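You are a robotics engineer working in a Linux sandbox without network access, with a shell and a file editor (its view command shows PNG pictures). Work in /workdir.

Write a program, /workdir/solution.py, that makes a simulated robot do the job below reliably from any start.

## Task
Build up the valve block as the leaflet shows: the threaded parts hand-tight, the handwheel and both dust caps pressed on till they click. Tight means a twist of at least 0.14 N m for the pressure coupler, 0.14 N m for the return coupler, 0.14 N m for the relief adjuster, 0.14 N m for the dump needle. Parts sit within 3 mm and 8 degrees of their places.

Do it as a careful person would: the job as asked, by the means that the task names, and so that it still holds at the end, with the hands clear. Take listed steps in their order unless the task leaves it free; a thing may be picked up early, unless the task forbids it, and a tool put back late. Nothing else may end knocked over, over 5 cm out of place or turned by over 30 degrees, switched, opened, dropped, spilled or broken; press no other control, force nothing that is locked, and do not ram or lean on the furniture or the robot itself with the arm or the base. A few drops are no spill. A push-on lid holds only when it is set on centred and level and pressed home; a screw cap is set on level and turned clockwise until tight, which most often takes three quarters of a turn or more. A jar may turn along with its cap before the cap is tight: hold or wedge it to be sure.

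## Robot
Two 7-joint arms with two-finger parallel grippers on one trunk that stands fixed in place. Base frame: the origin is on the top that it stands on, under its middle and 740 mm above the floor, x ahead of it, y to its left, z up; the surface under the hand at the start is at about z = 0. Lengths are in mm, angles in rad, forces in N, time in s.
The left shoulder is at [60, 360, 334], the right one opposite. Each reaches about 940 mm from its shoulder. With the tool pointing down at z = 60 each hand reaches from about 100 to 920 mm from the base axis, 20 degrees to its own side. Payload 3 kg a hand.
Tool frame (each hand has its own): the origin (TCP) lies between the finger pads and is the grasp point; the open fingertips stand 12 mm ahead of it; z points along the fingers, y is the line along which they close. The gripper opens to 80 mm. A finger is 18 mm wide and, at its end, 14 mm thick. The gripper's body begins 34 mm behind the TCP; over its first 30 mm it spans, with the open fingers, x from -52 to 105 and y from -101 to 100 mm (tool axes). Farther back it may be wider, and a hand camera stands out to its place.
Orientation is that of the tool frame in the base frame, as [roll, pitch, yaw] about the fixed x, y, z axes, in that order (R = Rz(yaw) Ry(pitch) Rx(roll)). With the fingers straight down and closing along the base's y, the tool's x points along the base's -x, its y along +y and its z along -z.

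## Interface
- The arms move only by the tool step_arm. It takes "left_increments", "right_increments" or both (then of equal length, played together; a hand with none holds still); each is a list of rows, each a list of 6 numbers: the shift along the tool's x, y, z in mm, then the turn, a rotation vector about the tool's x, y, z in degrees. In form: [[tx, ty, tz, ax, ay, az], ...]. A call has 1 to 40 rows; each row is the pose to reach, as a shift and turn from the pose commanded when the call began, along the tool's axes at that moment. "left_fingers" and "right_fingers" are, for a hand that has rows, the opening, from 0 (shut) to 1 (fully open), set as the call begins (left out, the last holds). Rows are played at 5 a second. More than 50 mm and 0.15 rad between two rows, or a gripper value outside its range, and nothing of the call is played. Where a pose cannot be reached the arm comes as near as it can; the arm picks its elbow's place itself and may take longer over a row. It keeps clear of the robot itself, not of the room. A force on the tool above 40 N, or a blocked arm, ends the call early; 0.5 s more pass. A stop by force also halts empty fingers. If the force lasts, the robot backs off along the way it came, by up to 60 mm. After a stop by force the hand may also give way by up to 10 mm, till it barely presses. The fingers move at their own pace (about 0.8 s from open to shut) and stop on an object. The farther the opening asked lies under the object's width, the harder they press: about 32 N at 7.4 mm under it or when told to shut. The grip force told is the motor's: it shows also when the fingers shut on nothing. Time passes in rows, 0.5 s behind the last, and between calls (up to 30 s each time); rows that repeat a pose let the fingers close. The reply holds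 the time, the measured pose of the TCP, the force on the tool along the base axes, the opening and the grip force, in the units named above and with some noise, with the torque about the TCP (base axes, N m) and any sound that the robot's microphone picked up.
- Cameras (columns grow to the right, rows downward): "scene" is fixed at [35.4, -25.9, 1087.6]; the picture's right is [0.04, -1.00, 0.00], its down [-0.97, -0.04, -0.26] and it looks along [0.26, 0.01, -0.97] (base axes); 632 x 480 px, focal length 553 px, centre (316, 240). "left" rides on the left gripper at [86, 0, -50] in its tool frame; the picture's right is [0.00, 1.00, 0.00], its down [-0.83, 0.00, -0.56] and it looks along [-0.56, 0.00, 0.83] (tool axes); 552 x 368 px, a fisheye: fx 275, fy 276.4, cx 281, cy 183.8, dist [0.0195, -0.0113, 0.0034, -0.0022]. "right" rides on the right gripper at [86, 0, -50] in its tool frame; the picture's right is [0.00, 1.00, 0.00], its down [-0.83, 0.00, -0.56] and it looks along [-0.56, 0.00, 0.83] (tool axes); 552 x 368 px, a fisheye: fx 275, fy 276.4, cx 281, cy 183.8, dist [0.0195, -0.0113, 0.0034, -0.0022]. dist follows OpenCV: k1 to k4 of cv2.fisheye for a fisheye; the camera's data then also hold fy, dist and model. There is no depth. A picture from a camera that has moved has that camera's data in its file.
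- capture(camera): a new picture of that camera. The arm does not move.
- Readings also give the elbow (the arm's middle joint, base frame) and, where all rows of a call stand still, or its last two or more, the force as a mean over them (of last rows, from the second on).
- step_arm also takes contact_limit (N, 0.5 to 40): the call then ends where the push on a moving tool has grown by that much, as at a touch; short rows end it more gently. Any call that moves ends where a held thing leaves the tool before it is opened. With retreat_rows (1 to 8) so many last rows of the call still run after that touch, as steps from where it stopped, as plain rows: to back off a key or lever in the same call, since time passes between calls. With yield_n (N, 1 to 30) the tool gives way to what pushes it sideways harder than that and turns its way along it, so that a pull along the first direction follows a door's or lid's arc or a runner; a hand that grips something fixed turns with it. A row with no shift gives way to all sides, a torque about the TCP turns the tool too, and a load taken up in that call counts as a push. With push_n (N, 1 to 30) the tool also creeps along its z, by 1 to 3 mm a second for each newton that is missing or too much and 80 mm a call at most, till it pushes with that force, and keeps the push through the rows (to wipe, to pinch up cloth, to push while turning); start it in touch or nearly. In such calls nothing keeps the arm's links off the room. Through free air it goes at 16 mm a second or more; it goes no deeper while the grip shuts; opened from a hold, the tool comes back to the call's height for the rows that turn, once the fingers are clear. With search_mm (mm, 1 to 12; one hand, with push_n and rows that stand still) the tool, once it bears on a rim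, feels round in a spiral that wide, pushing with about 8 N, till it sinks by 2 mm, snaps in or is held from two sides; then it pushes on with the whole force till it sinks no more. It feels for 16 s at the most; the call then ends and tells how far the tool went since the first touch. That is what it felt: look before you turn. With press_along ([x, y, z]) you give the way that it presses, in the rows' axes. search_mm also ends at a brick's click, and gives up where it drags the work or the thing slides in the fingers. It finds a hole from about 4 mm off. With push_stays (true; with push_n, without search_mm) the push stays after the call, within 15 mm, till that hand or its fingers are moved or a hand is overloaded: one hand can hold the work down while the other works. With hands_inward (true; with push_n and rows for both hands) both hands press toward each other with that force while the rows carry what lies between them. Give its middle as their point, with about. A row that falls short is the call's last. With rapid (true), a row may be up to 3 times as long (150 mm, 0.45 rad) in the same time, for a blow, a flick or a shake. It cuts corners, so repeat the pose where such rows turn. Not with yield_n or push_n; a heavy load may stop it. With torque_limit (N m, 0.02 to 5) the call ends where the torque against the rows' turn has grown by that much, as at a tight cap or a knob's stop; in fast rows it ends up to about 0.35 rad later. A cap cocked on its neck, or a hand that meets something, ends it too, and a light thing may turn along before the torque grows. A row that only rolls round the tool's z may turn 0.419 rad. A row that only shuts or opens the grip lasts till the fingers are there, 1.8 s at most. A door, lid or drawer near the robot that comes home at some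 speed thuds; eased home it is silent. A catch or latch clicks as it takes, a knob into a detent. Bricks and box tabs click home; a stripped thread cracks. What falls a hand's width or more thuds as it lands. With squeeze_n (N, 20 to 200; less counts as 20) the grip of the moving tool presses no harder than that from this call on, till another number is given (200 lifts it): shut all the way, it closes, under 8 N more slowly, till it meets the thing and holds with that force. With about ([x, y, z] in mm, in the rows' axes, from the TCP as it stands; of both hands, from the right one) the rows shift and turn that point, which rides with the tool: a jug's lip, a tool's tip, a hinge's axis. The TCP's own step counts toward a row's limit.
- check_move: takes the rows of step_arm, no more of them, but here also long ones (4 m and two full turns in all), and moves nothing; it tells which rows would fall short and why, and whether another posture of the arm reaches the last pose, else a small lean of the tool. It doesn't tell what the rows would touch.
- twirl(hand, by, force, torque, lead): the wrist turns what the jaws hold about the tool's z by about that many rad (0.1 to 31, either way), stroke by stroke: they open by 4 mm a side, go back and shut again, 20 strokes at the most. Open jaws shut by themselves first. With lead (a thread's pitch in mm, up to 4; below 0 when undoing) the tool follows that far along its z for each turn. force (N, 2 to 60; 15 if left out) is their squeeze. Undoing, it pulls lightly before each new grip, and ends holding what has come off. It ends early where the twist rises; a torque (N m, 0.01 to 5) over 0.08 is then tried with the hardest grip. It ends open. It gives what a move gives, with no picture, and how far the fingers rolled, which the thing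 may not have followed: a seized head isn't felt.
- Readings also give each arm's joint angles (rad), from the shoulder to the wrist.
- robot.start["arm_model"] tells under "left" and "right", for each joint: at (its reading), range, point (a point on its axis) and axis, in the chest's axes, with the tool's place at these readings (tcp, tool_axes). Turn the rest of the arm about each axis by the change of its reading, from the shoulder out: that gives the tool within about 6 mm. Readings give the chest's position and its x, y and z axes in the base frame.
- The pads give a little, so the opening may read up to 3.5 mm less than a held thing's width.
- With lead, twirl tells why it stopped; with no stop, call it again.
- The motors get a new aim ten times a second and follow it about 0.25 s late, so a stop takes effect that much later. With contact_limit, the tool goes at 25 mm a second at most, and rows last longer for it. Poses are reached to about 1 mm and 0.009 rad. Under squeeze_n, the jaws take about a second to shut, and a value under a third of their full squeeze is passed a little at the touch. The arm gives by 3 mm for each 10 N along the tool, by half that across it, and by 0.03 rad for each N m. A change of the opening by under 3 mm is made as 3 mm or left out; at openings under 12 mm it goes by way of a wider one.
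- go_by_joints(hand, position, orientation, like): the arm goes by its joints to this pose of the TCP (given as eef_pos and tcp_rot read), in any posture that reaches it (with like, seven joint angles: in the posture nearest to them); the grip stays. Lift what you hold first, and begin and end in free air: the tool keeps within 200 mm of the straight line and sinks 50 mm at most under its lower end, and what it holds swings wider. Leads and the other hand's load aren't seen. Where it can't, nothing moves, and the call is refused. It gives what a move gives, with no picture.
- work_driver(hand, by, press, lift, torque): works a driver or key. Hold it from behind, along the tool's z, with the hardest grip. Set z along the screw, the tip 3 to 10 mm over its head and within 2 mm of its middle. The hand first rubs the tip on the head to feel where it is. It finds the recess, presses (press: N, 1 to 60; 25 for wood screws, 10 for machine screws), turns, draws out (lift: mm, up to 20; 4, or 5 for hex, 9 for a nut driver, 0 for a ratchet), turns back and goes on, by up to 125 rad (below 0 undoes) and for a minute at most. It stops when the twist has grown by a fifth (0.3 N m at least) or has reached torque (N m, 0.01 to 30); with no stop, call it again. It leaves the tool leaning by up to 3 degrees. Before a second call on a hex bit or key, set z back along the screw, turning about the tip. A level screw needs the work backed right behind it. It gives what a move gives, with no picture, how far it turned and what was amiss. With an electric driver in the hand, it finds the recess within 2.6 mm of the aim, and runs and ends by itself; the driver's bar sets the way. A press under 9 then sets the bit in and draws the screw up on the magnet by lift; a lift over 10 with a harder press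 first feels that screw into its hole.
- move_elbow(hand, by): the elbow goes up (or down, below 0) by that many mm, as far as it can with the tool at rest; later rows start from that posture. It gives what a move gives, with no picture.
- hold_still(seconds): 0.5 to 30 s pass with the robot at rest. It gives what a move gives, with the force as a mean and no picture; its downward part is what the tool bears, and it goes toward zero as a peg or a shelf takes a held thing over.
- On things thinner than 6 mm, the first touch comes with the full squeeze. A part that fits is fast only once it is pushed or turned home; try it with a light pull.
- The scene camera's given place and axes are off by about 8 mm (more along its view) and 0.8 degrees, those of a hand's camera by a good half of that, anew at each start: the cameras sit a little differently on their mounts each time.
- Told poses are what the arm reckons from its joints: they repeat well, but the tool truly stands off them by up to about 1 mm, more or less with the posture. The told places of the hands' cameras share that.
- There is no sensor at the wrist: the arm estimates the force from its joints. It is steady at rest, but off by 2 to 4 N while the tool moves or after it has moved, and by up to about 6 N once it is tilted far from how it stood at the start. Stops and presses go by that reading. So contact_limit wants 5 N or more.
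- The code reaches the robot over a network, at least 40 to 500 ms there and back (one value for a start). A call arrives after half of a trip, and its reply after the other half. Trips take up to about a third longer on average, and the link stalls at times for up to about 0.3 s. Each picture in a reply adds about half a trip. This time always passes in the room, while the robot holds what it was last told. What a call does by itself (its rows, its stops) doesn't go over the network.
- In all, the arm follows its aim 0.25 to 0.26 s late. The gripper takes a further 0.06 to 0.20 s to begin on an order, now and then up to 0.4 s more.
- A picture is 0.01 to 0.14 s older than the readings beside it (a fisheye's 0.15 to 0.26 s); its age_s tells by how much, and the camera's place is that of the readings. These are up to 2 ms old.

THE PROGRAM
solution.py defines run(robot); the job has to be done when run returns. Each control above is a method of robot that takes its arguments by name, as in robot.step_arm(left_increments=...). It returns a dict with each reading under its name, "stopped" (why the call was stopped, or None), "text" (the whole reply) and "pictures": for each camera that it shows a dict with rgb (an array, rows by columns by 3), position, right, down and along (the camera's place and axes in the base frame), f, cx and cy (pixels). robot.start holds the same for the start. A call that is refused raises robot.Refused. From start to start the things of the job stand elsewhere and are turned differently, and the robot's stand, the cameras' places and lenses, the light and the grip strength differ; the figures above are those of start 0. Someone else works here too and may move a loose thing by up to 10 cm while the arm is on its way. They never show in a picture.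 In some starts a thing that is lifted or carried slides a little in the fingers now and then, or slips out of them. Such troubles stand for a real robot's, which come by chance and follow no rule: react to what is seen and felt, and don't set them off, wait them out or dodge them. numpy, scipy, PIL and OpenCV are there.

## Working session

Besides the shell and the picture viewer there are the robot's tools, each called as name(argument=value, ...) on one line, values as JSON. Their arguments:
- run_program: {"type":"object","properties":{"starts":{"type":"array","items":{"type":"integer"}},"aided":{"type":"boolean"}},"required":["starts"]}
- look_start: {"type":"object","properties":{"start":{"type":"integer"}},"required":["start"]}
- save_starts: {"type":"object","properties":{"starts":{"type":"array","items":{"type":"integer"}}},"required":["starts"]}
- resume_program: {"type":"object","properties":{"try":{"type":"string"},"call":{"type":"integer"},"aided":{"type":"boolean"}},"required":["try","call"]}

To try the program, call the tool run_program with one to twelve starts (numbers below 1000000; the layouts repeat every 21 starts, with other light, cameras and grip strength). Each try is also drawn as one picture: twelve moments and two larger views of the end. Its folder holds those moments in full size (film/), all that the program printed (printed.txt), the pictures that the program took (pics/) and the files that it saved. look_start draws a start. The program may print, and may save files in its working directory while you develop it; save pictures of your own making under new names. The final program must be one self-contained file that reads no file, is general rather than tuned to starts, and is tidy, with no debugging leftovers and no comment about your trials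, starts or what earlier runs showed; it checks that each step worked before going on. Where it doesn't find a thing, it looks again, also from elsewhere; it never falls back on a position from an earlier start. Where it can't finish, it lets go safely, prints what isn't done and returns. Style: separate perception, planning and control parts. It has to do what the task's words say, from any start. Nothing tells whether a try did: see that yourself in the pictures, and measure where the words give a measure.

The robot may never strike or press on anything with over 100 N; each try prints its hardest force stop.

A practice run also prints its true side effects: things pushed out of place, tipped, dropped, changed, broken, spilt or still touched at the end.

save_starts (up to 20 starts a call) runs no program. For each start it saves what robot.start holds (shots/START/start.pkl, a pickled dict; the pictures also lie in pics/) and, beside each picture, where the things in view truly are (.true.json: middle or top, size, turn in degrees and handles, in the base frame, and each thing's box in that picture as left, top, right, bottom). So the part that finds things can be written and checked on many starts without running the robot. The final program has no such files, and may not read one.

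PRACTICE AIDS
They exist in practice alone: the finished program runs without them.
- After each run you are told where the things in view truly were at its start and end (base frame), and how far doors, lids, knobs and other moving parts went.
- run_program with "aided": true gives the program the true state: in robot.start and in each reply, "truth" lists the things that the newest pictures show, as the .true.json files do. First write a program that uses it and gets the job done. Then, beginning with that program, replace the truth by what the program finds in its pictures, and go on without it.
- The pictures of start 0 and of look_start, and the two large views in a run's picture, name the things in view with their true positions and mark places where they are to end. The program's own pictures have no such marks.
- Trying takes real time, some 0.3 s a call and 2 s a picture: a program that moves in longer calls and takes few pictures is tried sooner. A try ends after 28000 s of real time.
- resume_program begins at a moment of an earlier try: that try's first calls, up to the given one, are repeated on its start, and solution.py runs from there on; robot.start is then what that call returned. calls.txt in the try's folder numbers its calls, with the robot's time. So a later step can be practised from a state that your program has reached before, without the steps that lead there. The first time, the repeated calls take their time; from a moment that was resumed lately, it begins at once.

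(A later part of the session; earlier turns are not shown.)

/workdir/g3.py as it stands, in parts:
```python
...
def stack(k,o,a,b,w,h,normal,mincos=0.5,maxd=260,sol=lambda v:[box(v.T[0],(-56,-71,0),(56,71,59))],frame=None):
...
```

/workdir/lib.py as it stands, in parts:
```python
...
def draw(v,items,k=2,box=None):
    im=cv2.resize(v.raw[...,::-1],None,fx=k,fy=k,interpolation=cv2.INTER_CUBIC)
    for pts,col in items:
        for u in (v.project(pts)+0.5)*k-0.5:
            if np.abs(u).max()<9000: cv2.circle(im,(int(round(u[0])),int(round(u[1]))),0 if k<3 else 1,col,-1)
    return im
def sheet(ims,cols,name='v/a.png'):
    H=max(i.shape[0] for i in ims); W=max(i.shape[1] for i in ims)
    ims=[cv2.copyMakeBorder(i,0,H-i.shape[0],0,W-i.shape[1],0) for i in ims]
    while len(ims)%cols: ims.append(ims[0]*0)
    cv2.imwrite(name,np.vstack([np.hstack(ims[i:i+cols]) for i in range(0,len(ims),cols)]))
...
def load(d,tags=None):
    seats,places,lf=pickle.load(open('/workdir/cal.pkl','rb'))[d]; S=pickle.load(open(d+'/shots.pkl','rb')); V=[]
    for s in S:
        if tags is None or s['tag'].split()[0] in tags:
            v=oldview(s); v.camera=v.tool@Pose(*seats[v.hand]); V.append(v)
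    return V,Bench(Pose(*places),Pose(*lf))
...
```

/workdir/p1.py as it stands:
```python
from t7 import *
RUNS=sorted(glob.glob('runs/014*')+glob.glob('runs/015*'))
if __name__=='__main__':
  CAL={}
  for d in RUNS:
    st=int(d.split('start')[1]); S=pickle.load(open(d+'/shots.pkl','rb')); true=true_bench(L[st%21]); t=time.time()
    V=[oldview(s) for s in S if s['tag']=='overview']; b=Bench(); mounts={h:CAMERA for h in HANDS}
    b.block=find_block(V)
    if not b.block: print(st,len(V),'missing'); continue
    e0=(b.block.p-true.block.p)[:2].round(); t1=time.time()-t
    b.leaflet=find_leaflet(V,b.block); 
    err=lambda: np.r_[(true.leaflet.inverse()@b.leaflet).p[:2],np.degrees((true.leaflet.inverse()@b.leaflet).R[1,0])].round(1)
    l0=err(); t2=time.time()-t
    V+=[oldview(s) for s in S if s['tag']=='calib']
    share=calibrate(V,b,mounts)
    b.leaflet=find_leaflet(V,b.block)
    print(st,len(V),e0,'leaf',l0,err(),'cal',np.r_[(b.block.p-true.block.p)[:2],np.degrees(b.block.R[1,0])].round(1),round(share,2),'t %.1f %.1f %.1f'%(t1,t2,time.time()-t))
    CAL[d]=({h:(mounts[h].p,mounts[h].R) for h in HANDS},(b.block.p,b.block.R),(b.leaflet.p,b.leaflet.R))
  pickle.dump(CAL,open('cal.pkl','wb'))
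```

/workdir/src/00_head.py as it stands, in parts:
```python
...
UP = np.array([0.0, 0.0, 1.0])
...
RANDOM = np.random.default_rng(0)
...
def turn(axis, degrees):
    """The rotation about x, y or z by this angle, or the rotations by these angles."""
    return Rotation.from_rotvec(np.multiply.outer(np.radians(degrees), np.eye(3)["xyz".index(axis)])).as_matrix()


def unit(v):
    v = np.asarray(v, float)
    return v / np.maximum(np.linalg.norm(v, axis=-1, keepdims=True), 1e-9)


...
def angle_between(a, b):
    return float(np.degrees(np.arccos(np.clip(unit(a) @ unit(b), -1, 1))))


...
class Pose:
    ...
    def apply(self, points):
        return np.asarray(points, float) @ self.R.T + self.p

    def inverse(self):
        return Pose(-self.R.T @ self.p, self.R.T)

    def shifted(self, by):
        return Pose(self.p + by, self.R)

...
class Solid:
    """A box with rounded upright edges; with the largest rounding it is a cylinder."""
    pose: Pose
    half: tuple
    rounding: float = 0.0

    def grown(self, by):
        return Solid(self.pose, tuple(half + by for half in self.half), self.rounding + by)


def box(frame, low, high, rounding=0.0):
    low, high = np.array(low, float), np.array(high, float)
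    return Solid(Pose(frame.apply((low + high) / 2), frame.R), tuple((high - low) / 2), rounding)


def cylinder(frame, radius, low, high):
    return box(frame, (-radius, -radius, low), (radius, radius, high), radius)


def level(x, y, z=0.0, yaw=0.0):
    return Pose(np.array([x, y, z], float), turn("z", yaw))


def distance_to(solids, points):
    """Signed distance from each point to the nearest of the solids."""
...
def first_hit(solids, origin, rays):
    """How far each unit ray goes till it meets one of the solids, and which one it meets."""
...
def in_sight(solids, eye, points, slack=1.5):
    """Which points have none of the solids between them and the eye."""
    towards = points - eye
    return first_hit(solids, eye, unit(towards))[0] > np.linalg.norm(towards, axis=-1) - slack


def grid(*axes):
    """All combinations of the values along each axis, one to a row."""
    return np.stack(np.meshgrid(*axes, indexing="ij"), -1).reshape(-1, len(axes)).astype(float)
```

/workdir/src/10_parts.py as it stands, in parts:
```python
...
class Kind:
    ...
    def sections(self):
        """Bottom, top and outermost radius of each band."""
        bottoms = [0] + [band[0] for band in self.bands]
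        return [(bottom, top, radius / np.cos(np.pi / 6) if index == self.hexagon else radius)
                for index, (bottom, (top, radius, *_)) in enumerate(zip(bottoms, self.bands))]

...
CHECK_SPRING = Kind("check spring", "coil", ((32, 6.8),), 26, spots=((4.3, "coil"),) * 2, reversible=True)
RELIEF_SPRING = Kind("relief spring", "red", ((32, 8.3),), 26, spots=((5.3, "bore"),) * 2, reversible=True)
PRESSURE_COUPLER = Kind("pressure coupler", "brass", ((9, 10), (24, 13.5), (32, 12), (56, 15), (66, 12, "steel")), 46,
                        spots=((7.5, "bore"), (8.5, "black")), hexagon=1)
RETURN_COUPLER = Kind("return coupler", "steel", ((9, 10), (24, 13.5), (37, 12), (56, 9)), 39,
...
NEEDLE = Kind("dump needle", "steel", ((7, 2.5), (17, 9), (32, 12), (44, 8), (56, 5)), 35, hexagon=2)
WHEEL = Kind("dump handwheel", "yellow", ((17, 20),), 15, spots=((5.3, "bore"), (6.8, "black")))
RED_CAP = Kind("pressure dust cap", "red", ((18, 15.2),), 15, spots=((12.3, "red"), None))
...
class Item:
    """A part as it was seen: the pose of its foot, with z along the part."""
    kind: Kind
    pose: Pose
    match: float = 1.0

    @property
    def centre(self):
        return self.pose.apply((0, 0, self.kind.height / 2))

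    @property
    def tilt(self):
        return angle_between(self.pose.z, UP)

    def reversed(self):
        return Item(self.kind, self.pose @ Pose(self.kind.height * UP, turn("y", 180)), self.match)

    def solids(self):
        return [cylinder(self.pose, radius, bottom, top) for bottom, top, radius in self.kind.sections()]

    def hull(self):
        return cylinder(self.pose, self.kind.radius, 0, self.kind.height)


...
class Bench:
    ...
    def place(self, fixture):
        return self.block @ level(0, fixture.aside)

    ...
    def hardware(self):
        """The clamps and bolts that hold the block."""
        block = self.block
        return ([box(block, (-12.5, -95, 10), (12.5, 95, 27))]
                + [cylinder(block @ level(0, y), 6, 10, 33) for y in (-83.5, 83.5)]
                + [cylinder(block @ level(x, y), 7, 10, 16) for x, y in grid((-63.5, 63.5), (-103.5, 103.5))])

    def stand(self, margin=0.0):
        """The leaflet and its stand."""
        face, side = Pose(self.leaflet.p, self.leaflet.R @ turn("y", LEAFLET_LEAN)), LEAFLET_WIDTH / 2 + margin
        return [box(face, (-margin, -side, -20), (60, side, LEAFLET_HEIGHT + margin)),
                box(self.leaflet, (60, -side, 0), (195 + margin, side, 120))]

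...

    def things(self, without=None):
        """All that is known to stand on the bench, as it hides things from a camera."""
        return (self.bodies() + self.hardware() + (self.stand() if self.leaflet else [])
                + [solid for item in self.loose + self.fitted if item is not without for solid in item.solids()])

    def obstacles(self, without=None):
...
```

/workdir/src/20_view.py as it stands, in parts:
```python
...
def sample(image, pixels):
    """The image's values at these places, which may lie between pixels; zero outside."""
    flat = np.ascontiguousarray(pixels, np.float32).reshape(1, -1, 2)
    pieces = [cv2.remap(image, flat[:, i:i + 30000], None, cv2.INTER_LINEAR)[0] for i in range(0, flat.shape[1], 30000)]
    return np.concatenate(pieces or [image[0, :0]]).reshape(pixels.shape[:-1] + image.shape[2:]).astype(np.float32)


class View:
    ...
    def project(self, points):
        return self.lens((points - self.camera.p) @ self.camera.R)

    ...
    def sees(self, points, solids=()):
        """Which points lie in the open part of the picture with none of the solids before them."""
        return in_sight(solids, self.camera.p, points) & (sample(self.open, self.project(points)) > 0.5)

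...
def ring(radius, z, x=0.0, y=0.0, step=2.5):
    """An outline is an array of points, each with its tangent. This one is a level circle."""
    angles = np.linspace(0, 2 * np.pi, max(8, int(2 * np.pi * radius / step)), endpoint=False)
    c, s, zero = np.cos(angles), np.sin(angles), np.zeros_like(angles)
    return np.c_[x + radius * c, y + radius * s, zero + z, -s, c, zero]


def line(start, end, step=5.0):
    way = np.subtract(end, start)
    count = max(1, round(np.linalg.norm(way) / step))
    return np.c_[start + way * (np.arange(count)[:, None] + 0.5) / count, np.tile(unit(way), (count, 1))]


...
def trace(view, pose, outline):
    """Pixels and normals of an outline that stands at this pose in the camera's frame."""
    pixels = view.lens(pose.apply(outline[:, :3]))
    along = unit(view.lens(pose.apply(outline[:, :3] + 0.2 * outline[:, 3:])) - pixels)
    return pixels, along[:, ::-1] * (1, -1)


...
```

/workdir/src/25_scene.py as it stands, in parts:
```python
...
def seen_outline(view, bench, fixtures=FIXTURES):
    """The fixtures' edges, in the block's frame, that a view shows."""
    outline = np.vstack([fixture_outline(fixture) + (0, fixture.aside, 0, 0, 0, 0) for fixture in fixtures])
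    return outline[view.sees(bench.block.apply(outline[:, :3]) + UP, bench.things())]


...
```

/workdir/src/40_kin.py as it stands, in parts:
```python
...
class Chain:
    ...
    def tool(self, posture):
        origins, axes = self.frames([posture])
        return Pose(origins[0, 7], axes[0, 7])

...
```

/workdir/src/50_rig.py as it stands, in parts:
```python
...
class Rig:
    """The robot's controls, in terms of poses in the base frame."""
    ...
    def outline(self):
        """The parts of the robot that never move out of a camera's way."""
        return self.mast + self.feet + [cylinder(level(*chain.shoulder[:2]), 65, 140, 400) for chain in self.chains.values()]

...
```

View /workdir/v/a.png

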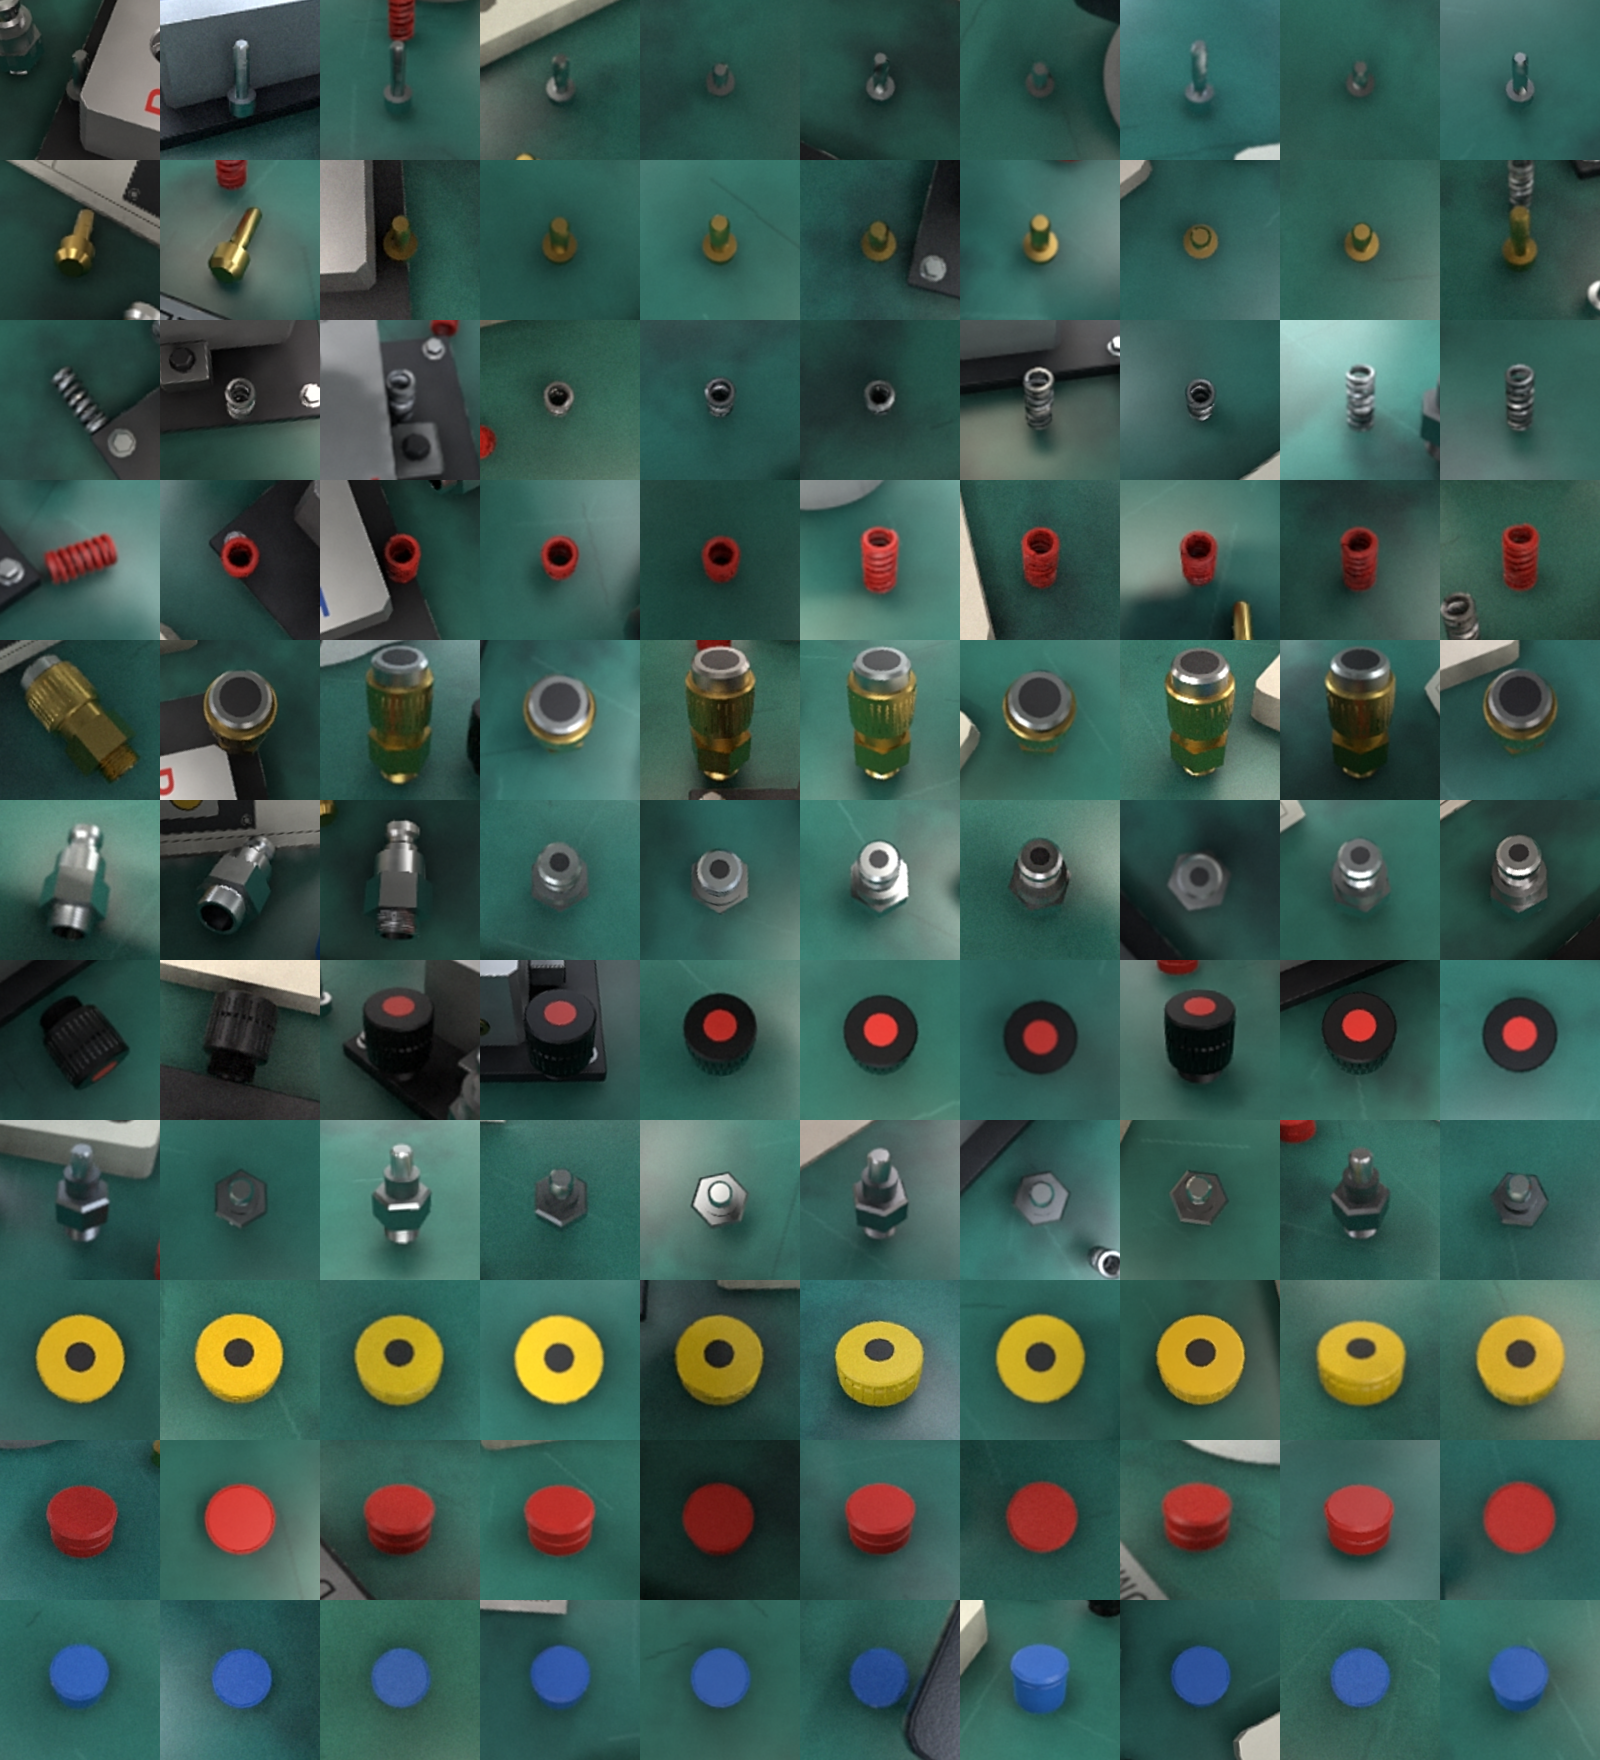

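```bash
cd /workdir; cat > src/30_match.py <<'EOF'


# ======================================================================================
# Perception: the parts
# ======================================================================================

MATERIALS = {                                # typical tints, their spread, how often it looks like its background
    "steel": ((-0.05, -0.01, 0.2), (0.08, 0.05, 0.45), 0.25),
    "dull steel": ((-0.3, -0.04, -0.2), (0.3, 0.06, 0.4), 0.6),
    "coil": ((-0.06, 0.0, -0.05), (0.08, 0.05, 0.45), 0.15),
    "black": ((-0.05, 0.0, -0.75), (0.14, 0.06, 0.45), 0.05),
    "brass": ((0.13, -0.55, 0.05), (0.14, 0.17, 0.45), 0.05),
    "dull brass": ((-0.2, -0.53, -0.45), (0.3, 0.14, 0.35), 0.1),
    "red": ((1.0, -0.07, -0.2), (0.25, 0.07, 0.45), 0.05),
    "blue": ((-0.47, 0.52, 0.1), (0.2, 0.1, 0.35), 0.05),
    "yellow": ((0.16, -1.2, 0.3), (0.09, 0.28, 0.3), 0.05)}
LAYERS = tuple(MATERIALS) + ("upright edges", "slanting edges")
GREYS, METALS = 4, (LAYERS.index("steel"), LAYERS.index("brass"))     # a metal is dull where it mirrors the bench
FAMILIES = (("steel", "coil"), ("black",), ("brass",), ("red",), ("blue",), ("yellow",))
EDGE_WORTH = 2.5                             # a length of edge counts as much as a strip of surface this wide


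def tints(rgb):
    """Log ratios of red and of blue to green, and the log brightness."""
    red, green, blue = np.moveaxis(np.log(rgb + 14), -1, 0)
    return np.stack([red - green, blue - green, (red + green + blue) / 3], -1)


def likelihood(deviation, spread):
    """The log density of deviations from a typical tint, with tails longer than a bell's."""
    spread = np.array(spread, np.float32)
    return -4 * np.log1p(np.square(deviation) @ spread ** -2 / 5) - np.log(spread).sum()


@lru_cache(maxsize=2000)
def sketch(kind, polar, distance):
    """What shows of a part, in its own frame, from a place at this angle to its axis, over its x.

    Returns points on its surface with their normals, materials and areas, and its edges with their lengths.
    """
    solids = [cylinder(level(0, 0), band[1] * (1.05 if index == kind.hexagon else 1), section[0], section[1])
              for index, (band, section) in enumerate(zip(kind.bands, kind.sections()))]
    side, middle = turn("y", polar), kind.height / 2 * UP
    eye, step = middle + distance * side[:, 2], np.sqrt(kind.radius * (kind.height + kind.radius) / 110)
    span = step * np.arange(0.5 - 44 // step, 44 // step)
    rays = unit(middle + grid(span, span, (0,)) @ side.T - eye)
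    depth, band = first_hit(solids, eye, rays)
    points, band = (eye + rays * np.minimum(depth, 1e4)[:, None])[band >= 0], band[band >= 0]
    radius = np.hypot(points[:, 0], points[:, 1])
    flat = radius < np.array([solid.rounding for solid in solids])[band] - 0.01
    normals = np.where(flat[:, None], UP * np.sign(eye[2] - points[:, 2:]), unit(points * (1, 1, 0)))
    materials = np.array([LAYERS.index((*entry, kind.finish)[2]) for entry in kind.bands])[band]
    edges = []
    for end, spot in zip((0, kind.height), kind.spots):
        if spot:
            materials[flat & (radius < spot[0]) & (np.abs(points[:, 2] - end) < 0.1)] = LAYERS.index(spot[1])
            edges.append(ring(spot[0], end, step=step))
    for solid in solids:
        low, high = solid.pose.p[2] + np.array([-1, 1]) * solid.half[2]
        edges += [ring(solid.rounding, z, step=step) for z in (low, high)]
        if eye[0] > solid.rounding * 1.5:
            x = solid.rounding ** 2 / eye[0]
            y = np.sqrt(solid.rounding ** 2 - x * x)
            edges += [line((x, side, low), (x, side, high), step) for side in (-y, y)]
    edges = np.vstack(edges)
    edges = edges[in_sight([solid.grown(-0.15) for solid in solids], eye, edges[:, :3], 0)]
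    lengths = step * np.linalg.norm(np.cross(edges[:, 3:], unit(eye - edges[:, :3])), axis=1)
    return np.c_[points, normals], materials, step ** 2, edges, lengths


class Clues:
    """What each pixel of a view says for or against each material, and where it shows edges.

    All that is known to be there is background; what stands before it and differs from it is a clue.
    """

    def __init__(self, view, bench, robot):
        self.view, self.solids = view, bench.fixed() + robot
        tint = tints(view.rgb)
        faces, busy, printed = self._faces(bench, robot)
        mat = tint[(faces == 0) & (view.open > 0)]
        tint[..., 2] -= np.median(mat[:, 2] if len(mat) > 500 else tint[..., 2])
        layers = [likelihood(tint - np.float32(typical), spread) for typical, spread, _ in MATERIALS.values()]
        vivid = np.max(layers[GREYS:], 0) > np.max(layers[:GREYS], 0) + 2
        plain = likelihood(tint - self._background(tint, faces, vivid), (0.06, 0.03, 0.12))
        plain = np.maximum(plain, np.max(layers, 0) - 3)
        for index, (_, _, alike) in enumerate(MATERIALS.values()):
            odds = np.log(alike + (1 - alike) * np.exp(np.minimum(layers[index] - plain, 5))) / 3
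            layers[index] = np.where(busy if index < GREYS else printed, np.minimum(odds, 0), odds)
        layers += [edges * ~busy for edges in self._edges(tint)]
        self.layers = np.vstack([np.uint8(128.5 + 127 * np.clip(layer * view.open, -1, 1)) for layer in layers])

    def _faces(self, bench, robot):
        """Numbers the known face that each pixel shows; marks where none is plain, and where there is print."""
        height, width = self.view.open.shape
        rays = self.view.rays(grid(np.arange(0.5, height, 2), np.arange(0.5, width, 2))[:, ::-1])
        eye, bodies = self.view.camera.p, bench.bodies()
        depth, which = first_hit(bodies + [s.grown(1.5) for s in self.solids[len(bodies):]], eye, rays)
        floor = -eye[2] / np.minimum(rays[:, 2], -1e-3)
        which[depth > floor] = -1
        points = eye + rays * np.minimum(depth, floor)[:, None]
        faces = np.where((which >= len(bodies)) | (distance_to([bench.mat()], points) > 0), 99, 0)
        for index, body in enumerate(bodies):
            outward = np.abs(body.pose.inverse().apply(points[which == index])) - body.half
            faces[which == index] = 1 + 3 * index + outward.argmax(1)
        faces[distance_to(bench.holes(), points) < 0] = 99
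        printed = distance_to(bench.prints(), points) < 0
        faces, printed = (cv2.resize(np.uint8(mask).reshape(height // 2, -1), (width, height), interpolation=0)
                          for mask in (faces, printed))
        highest, lowest = cv2.dilate(faces, np.ones((7, 7))), cv2.erode(faces, np.ones((7, 7)))
        return faces, (highest != lowest) | (highest == 99) | (printed > 0), printed > 0

    def _background(self, tint, faces, vivid):
        usual = np.zeros((100, 3), np.float32)
        for face in np.unique(faces):
            usual[face] = np.median(tint[faces == face], 0)
        rest = (tint - usual[faces])[::4, ::4]
        unknown = (vivid | (faces == 99) | (self.view.open == 0))[::4, ::4]
        rest[unknown] = RANDOM.choice((-1, 1), (unknown.sum(), 1)) * 0.3
        window = int(np.clip(2000 / self.view.camera.p[2], 5, 14)) * 2 + 1
        rest = cv2.medianBlur(np.uint8(np.clip(128.5 + 128 * rest, 0, 255)), window)
        return usual[faces] + cv2.resize(np.float32(rest), faces.shape[::-1]) / 128 - 1

    @staticmethod
    def _edges(tint):
        """The edges' strength, from 0 to 1 as against those near by, times the cosine and sine of twice their angle."""
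        tint = cv2.GaussianBlur(tint * np.float32((1, 1, 1.3)), (0, 0), 0.6)
        gx, gy = (cv2.Scharr(tint, -1, *order) for order in ((1, 0), (0, 1)))
        upright, slanting = (gx * gx - gy * gy).sum(-1), 2 * (gx * gy).sum(-1)
        strength = np.sqrt(np.hypot(upright, slanting)) + 1e-6
        scale = strength * np.hypot(cv2.dilate(strength, np.ones((5, 5))), 4 * np.median(strength))
        return upright / scale, slanting / scale

    def read(self, points, layers):
        """The clues, from -1 to 1, in these layers at the pixels that show these points."""
        height, width = self.view.open.shape
        pixels = np.clip(self.view.project(points), 0, (width - 1, height - 1))
        pixels[..., 1] += height * layers
        return (sample(self.layers, pixels) - 128) / 127

    def probes(self, item, others):
        """Points of a part, from its centre, with the layer to read at each and its weight.

        What lies behind something fixed is left out, and so is what the other solids account for.
        """
        camera, centre = self.view.camera, item.centre
        eye = (camera.p - centre) @ item.pose.R
        distance = np.linalg.norm(eye)
        surface, layers, area, edges, lengths = sketch(item.kind, 3 * round(angle_between(eye, UP) / 3),
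                                                       round(1.25 ** round(np.log(distance) / np.log(1.25))))
        pose = item.pose @ level(0, 0, 0, np.degrees(np.arctan2(eye[1], eye[0])))
        points, normals = pose.apply(surface[:, :3]), surface[:, 3:] @ pose.R.T
        rays = unit(points - camera.p)
        layers = layers + (np.isin(layers, METALS) & (rays[:, 2] < 2 * (rays * normals).sum(1) * normals[:, 2]))
        x, y = trace(self.view, camera.inverse() @ pose, edges)[1].T
        points = np.vstack([points] + [pose.apply(edges[:, :3])] * 2)
        layers = np.r_[layers, np.repeat([len(MATERIALS), len(MATERIALS) + 1], len(edges))]
        weights = np.r_[np.full(len(surface), area), EDGE_WORTH * np.r_[lengths * (x * x - y * y), lengths * 2 * x * y]]
        worth = np.r_[np.full(len(surface), area), EDGE_WORTH / 2 * np.r_[lengths, lengths]]
        rays = unit(points - camera.p)
        shown = self.view.sees(points, in_line(self.solids, camera.p, item))
        shown &= first_hit(in_line(others, camera.p, item), camera.p, rays)[1] < 0
        nearness = min(1.0, 200 / distance)
        return points[shown] - centre, layers[shown], weights[shown] * nearness, worth[shown].sum() * nearness


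def in_line(solids, eye, item):
    """Those of the solids that may overlap a part as it is seen from the eye."""
    if not solids:
        return solids
    way, centres = item.centre - eye, np.array([solid.pose.p for solid in solids]) - eye
    sizes = np.linalg.norm([solid.half for solid in solids], axis=1)
    aside = np.linalg.norm(np.cross(centres, unit(way)), axis=1)
    spread = np.hypot(item.kind.radius, item.kind.height / 2) * (np.linalg.norm(centres, axis=1) + sizes) / np.linalg.norm(way)
    return [solid for solid, near in zip(solids, aside < sizes + spread) if near]


def fit_part(clues, item, freedoms, schedule, others=()):
    """Move a part to where the clues speak most for it. Its `support` and `match` tell how much.

    A freedom is a shift and a turn about its centre; the schedule holds the sizes of the steps along
    them, and how many are tried to each side.
    """
    for size, count in schedule:
        steps = size * grid(*[range(-count, count + 1)] * len(freedoms)) @ np.array(freedoms, float)
        turns = Rotation.from_rotvec(steps[:, 3:], degrees=True).as_matrix()
        support, most, centre = np.zeros(len(steps)), 1.0, item.centre
        for clue in clues:
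            points, layers, weights, worth = clue.probes(item, others)
            support += clue.read(centre + steps[:, None, :3] + points @ turns.transpose(0, 2, 1), layers) @ weights
            most += worth
        best = np.argmax(support - 1e-3 * np.abs(steps).sum(1))
        pose = Pose(centre + steps[best, :3], turns[best]) @ item.pose.shifted(-centre)
        item = Item(item.kind, pose, support[best], support[best] / most)
    return item
EOF
python - <<'EOF'
import re
s=open('/workdir/src/10_parts.py').read()
s=s.replace('(5.3, "bore"),) * 2','(5.3, "red"),) * 2').replace('(7.5, "bore")','(7.5, "black")').replace('spots=((5.3, "bore"), (6.8','spots=((5.3, "yellow"), (6.8')
s=s.replace('''    pose: Pose
    match: float = 1.0
''','''    pose: Pose
    support: float = 0.0                     # how much of the pictures it accounts for
    match: float = 0.0                       # that as a share of what it would at best
''')
s=s.replace('turn("y", 180)), self.match)','turn("y", 180)), self.support, self.match)')
s=s.replace('''    def things(self, without=None):
        """All that is known to stand on the bench, as it hides things from a camera."""
        return (self.bodies() + self.hardware() + (self.stand() if self.leaflet else [])
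                + [solid for item in self.loose + self.fitted if item is not without for solid in item.solids()])
''','''    def mat(self):
        return box(self.block, (-400, -670, -200), (440, 655, 200))

    def holes(self):
        return [cylinder(self.place(f) @ level(x, y), radius + 2, f.size[2] - 1, f.size[2] + 1)
                for f in FIXTURES for x, y, radius in f.holes]

    def prints(self):
        """Where there are coloured marks that are no parts: on the leaflet and on the block."""
        return self.stand(8) + [box(self.block, (-60, -75, 12), (60, 75, 61))]

    def fixed(self):
        return self.bodies() + self.hardware() + (self.stand() if self.leaflet else [])

    def parts(self, without=None):
        return [solid for item in self.loose + self.fitted if item is not without for solid in item.solids()]
''')
open('/workdir/src/10_parts.py','w').write(s)
s=open('/workdir/src/25_scene.py').read()
s=s.replace('bench.things()','bench.fixed() + bench.parts()')
open('/workdir/src/25_scene.py','w').write(s)
EOF
cat > p4.py <<'EOF'
from p3 import *
RIG=Rig(Fake)
def viz(c):
    H,W=c.view.open.shape; l=c.layers.reshape(-1,H,W).astype(float)
    g=lambda i: np.clip(l[i]-128,0,127)*2
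    a=np.dstack([np.maximum(g(0),g(7)),np.maximum.reduce([g(0),g(4),g(8),g(3)/2]),np.maximum.reduce([g(0),g(6),g(4),g(8)])]).astype(np.uint8)
    e=np.uint8(np.clip(2*np.hypot(l[-2]-128,l[-1]-128),0,255))
    return [c.view.raw[...,::-1],a,cv2.cvtColor(e,8)]
if __name__=='__main__':
    ims=[]
    for d,k in zip(RUNS[2:7],(3,5,8,2,11)):
        V,B=load(d,(sys.argv[1],)); t=time.time(); c=Clues(V[k],B,RIG.outline()); print(time.time()-t); ims+=viz(c)
    sheet(ims,3)
EOF
OMP_NUM_THREADS=1 python p4.py survey
```

```text
0.21730828285217285
0.1462688446044922
0.14508843421936035
0.2700958251953125
0.1599280834197998
```

View /workdir/v/a.png

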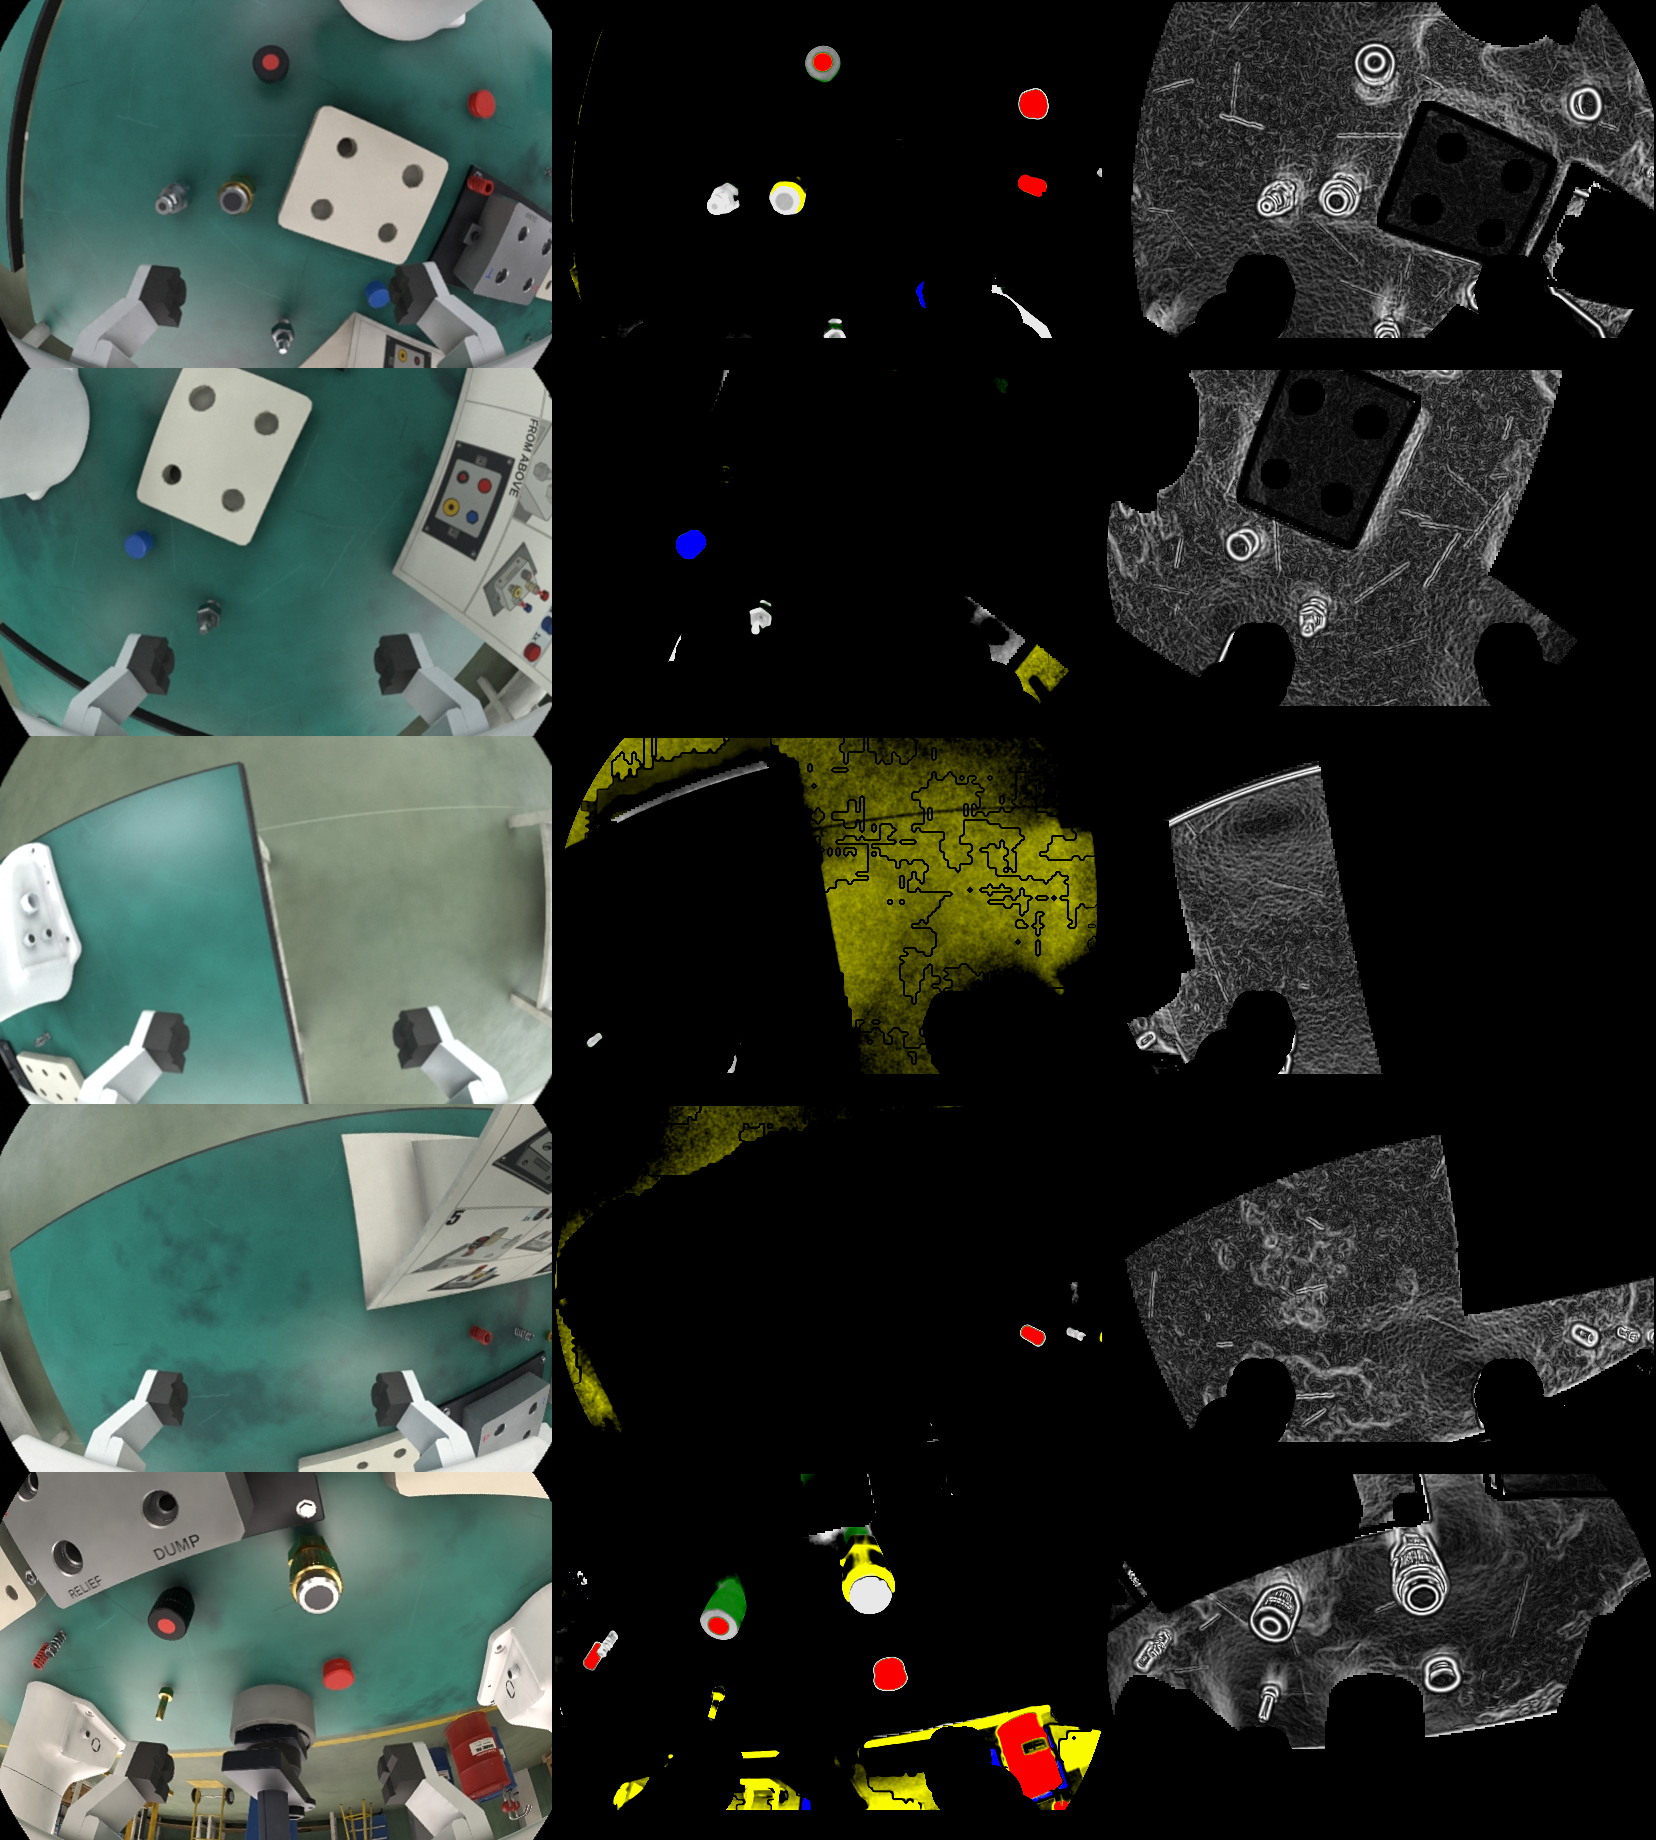

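```bash
cd /workdir; cat > p5.py <<'EOF'
from p3 import *
V,B=load(RUNS[3],('survey','low'))
vs=[V[5]]+[v for v in V if v.tag.startswith('low')][:12:4]
ims=[]
for v in vs:
    w=v.width/2; it=[]
    for s in (1,-1):
        T=v.tool@Pose(0*UP,turn('z',90-90*s))
        it+=[(edges(box(T,(-9,w,-8),(9,w+14,12)),1),(0,0,255)),(edges(box(T@Pose(np.array([0,w+9,-6.]),turn('x',30)),(-10,-6,-34),(10,9,0)),1),(0,255,255))]
    ims.append(draw(v,it,3)[600:,:]); print(v.width)
sheet(ims,1)
EOF
OMP_NUM_THREADS=1 python p5.py
```

```text
79.9
35.5
31.8
43.7
```

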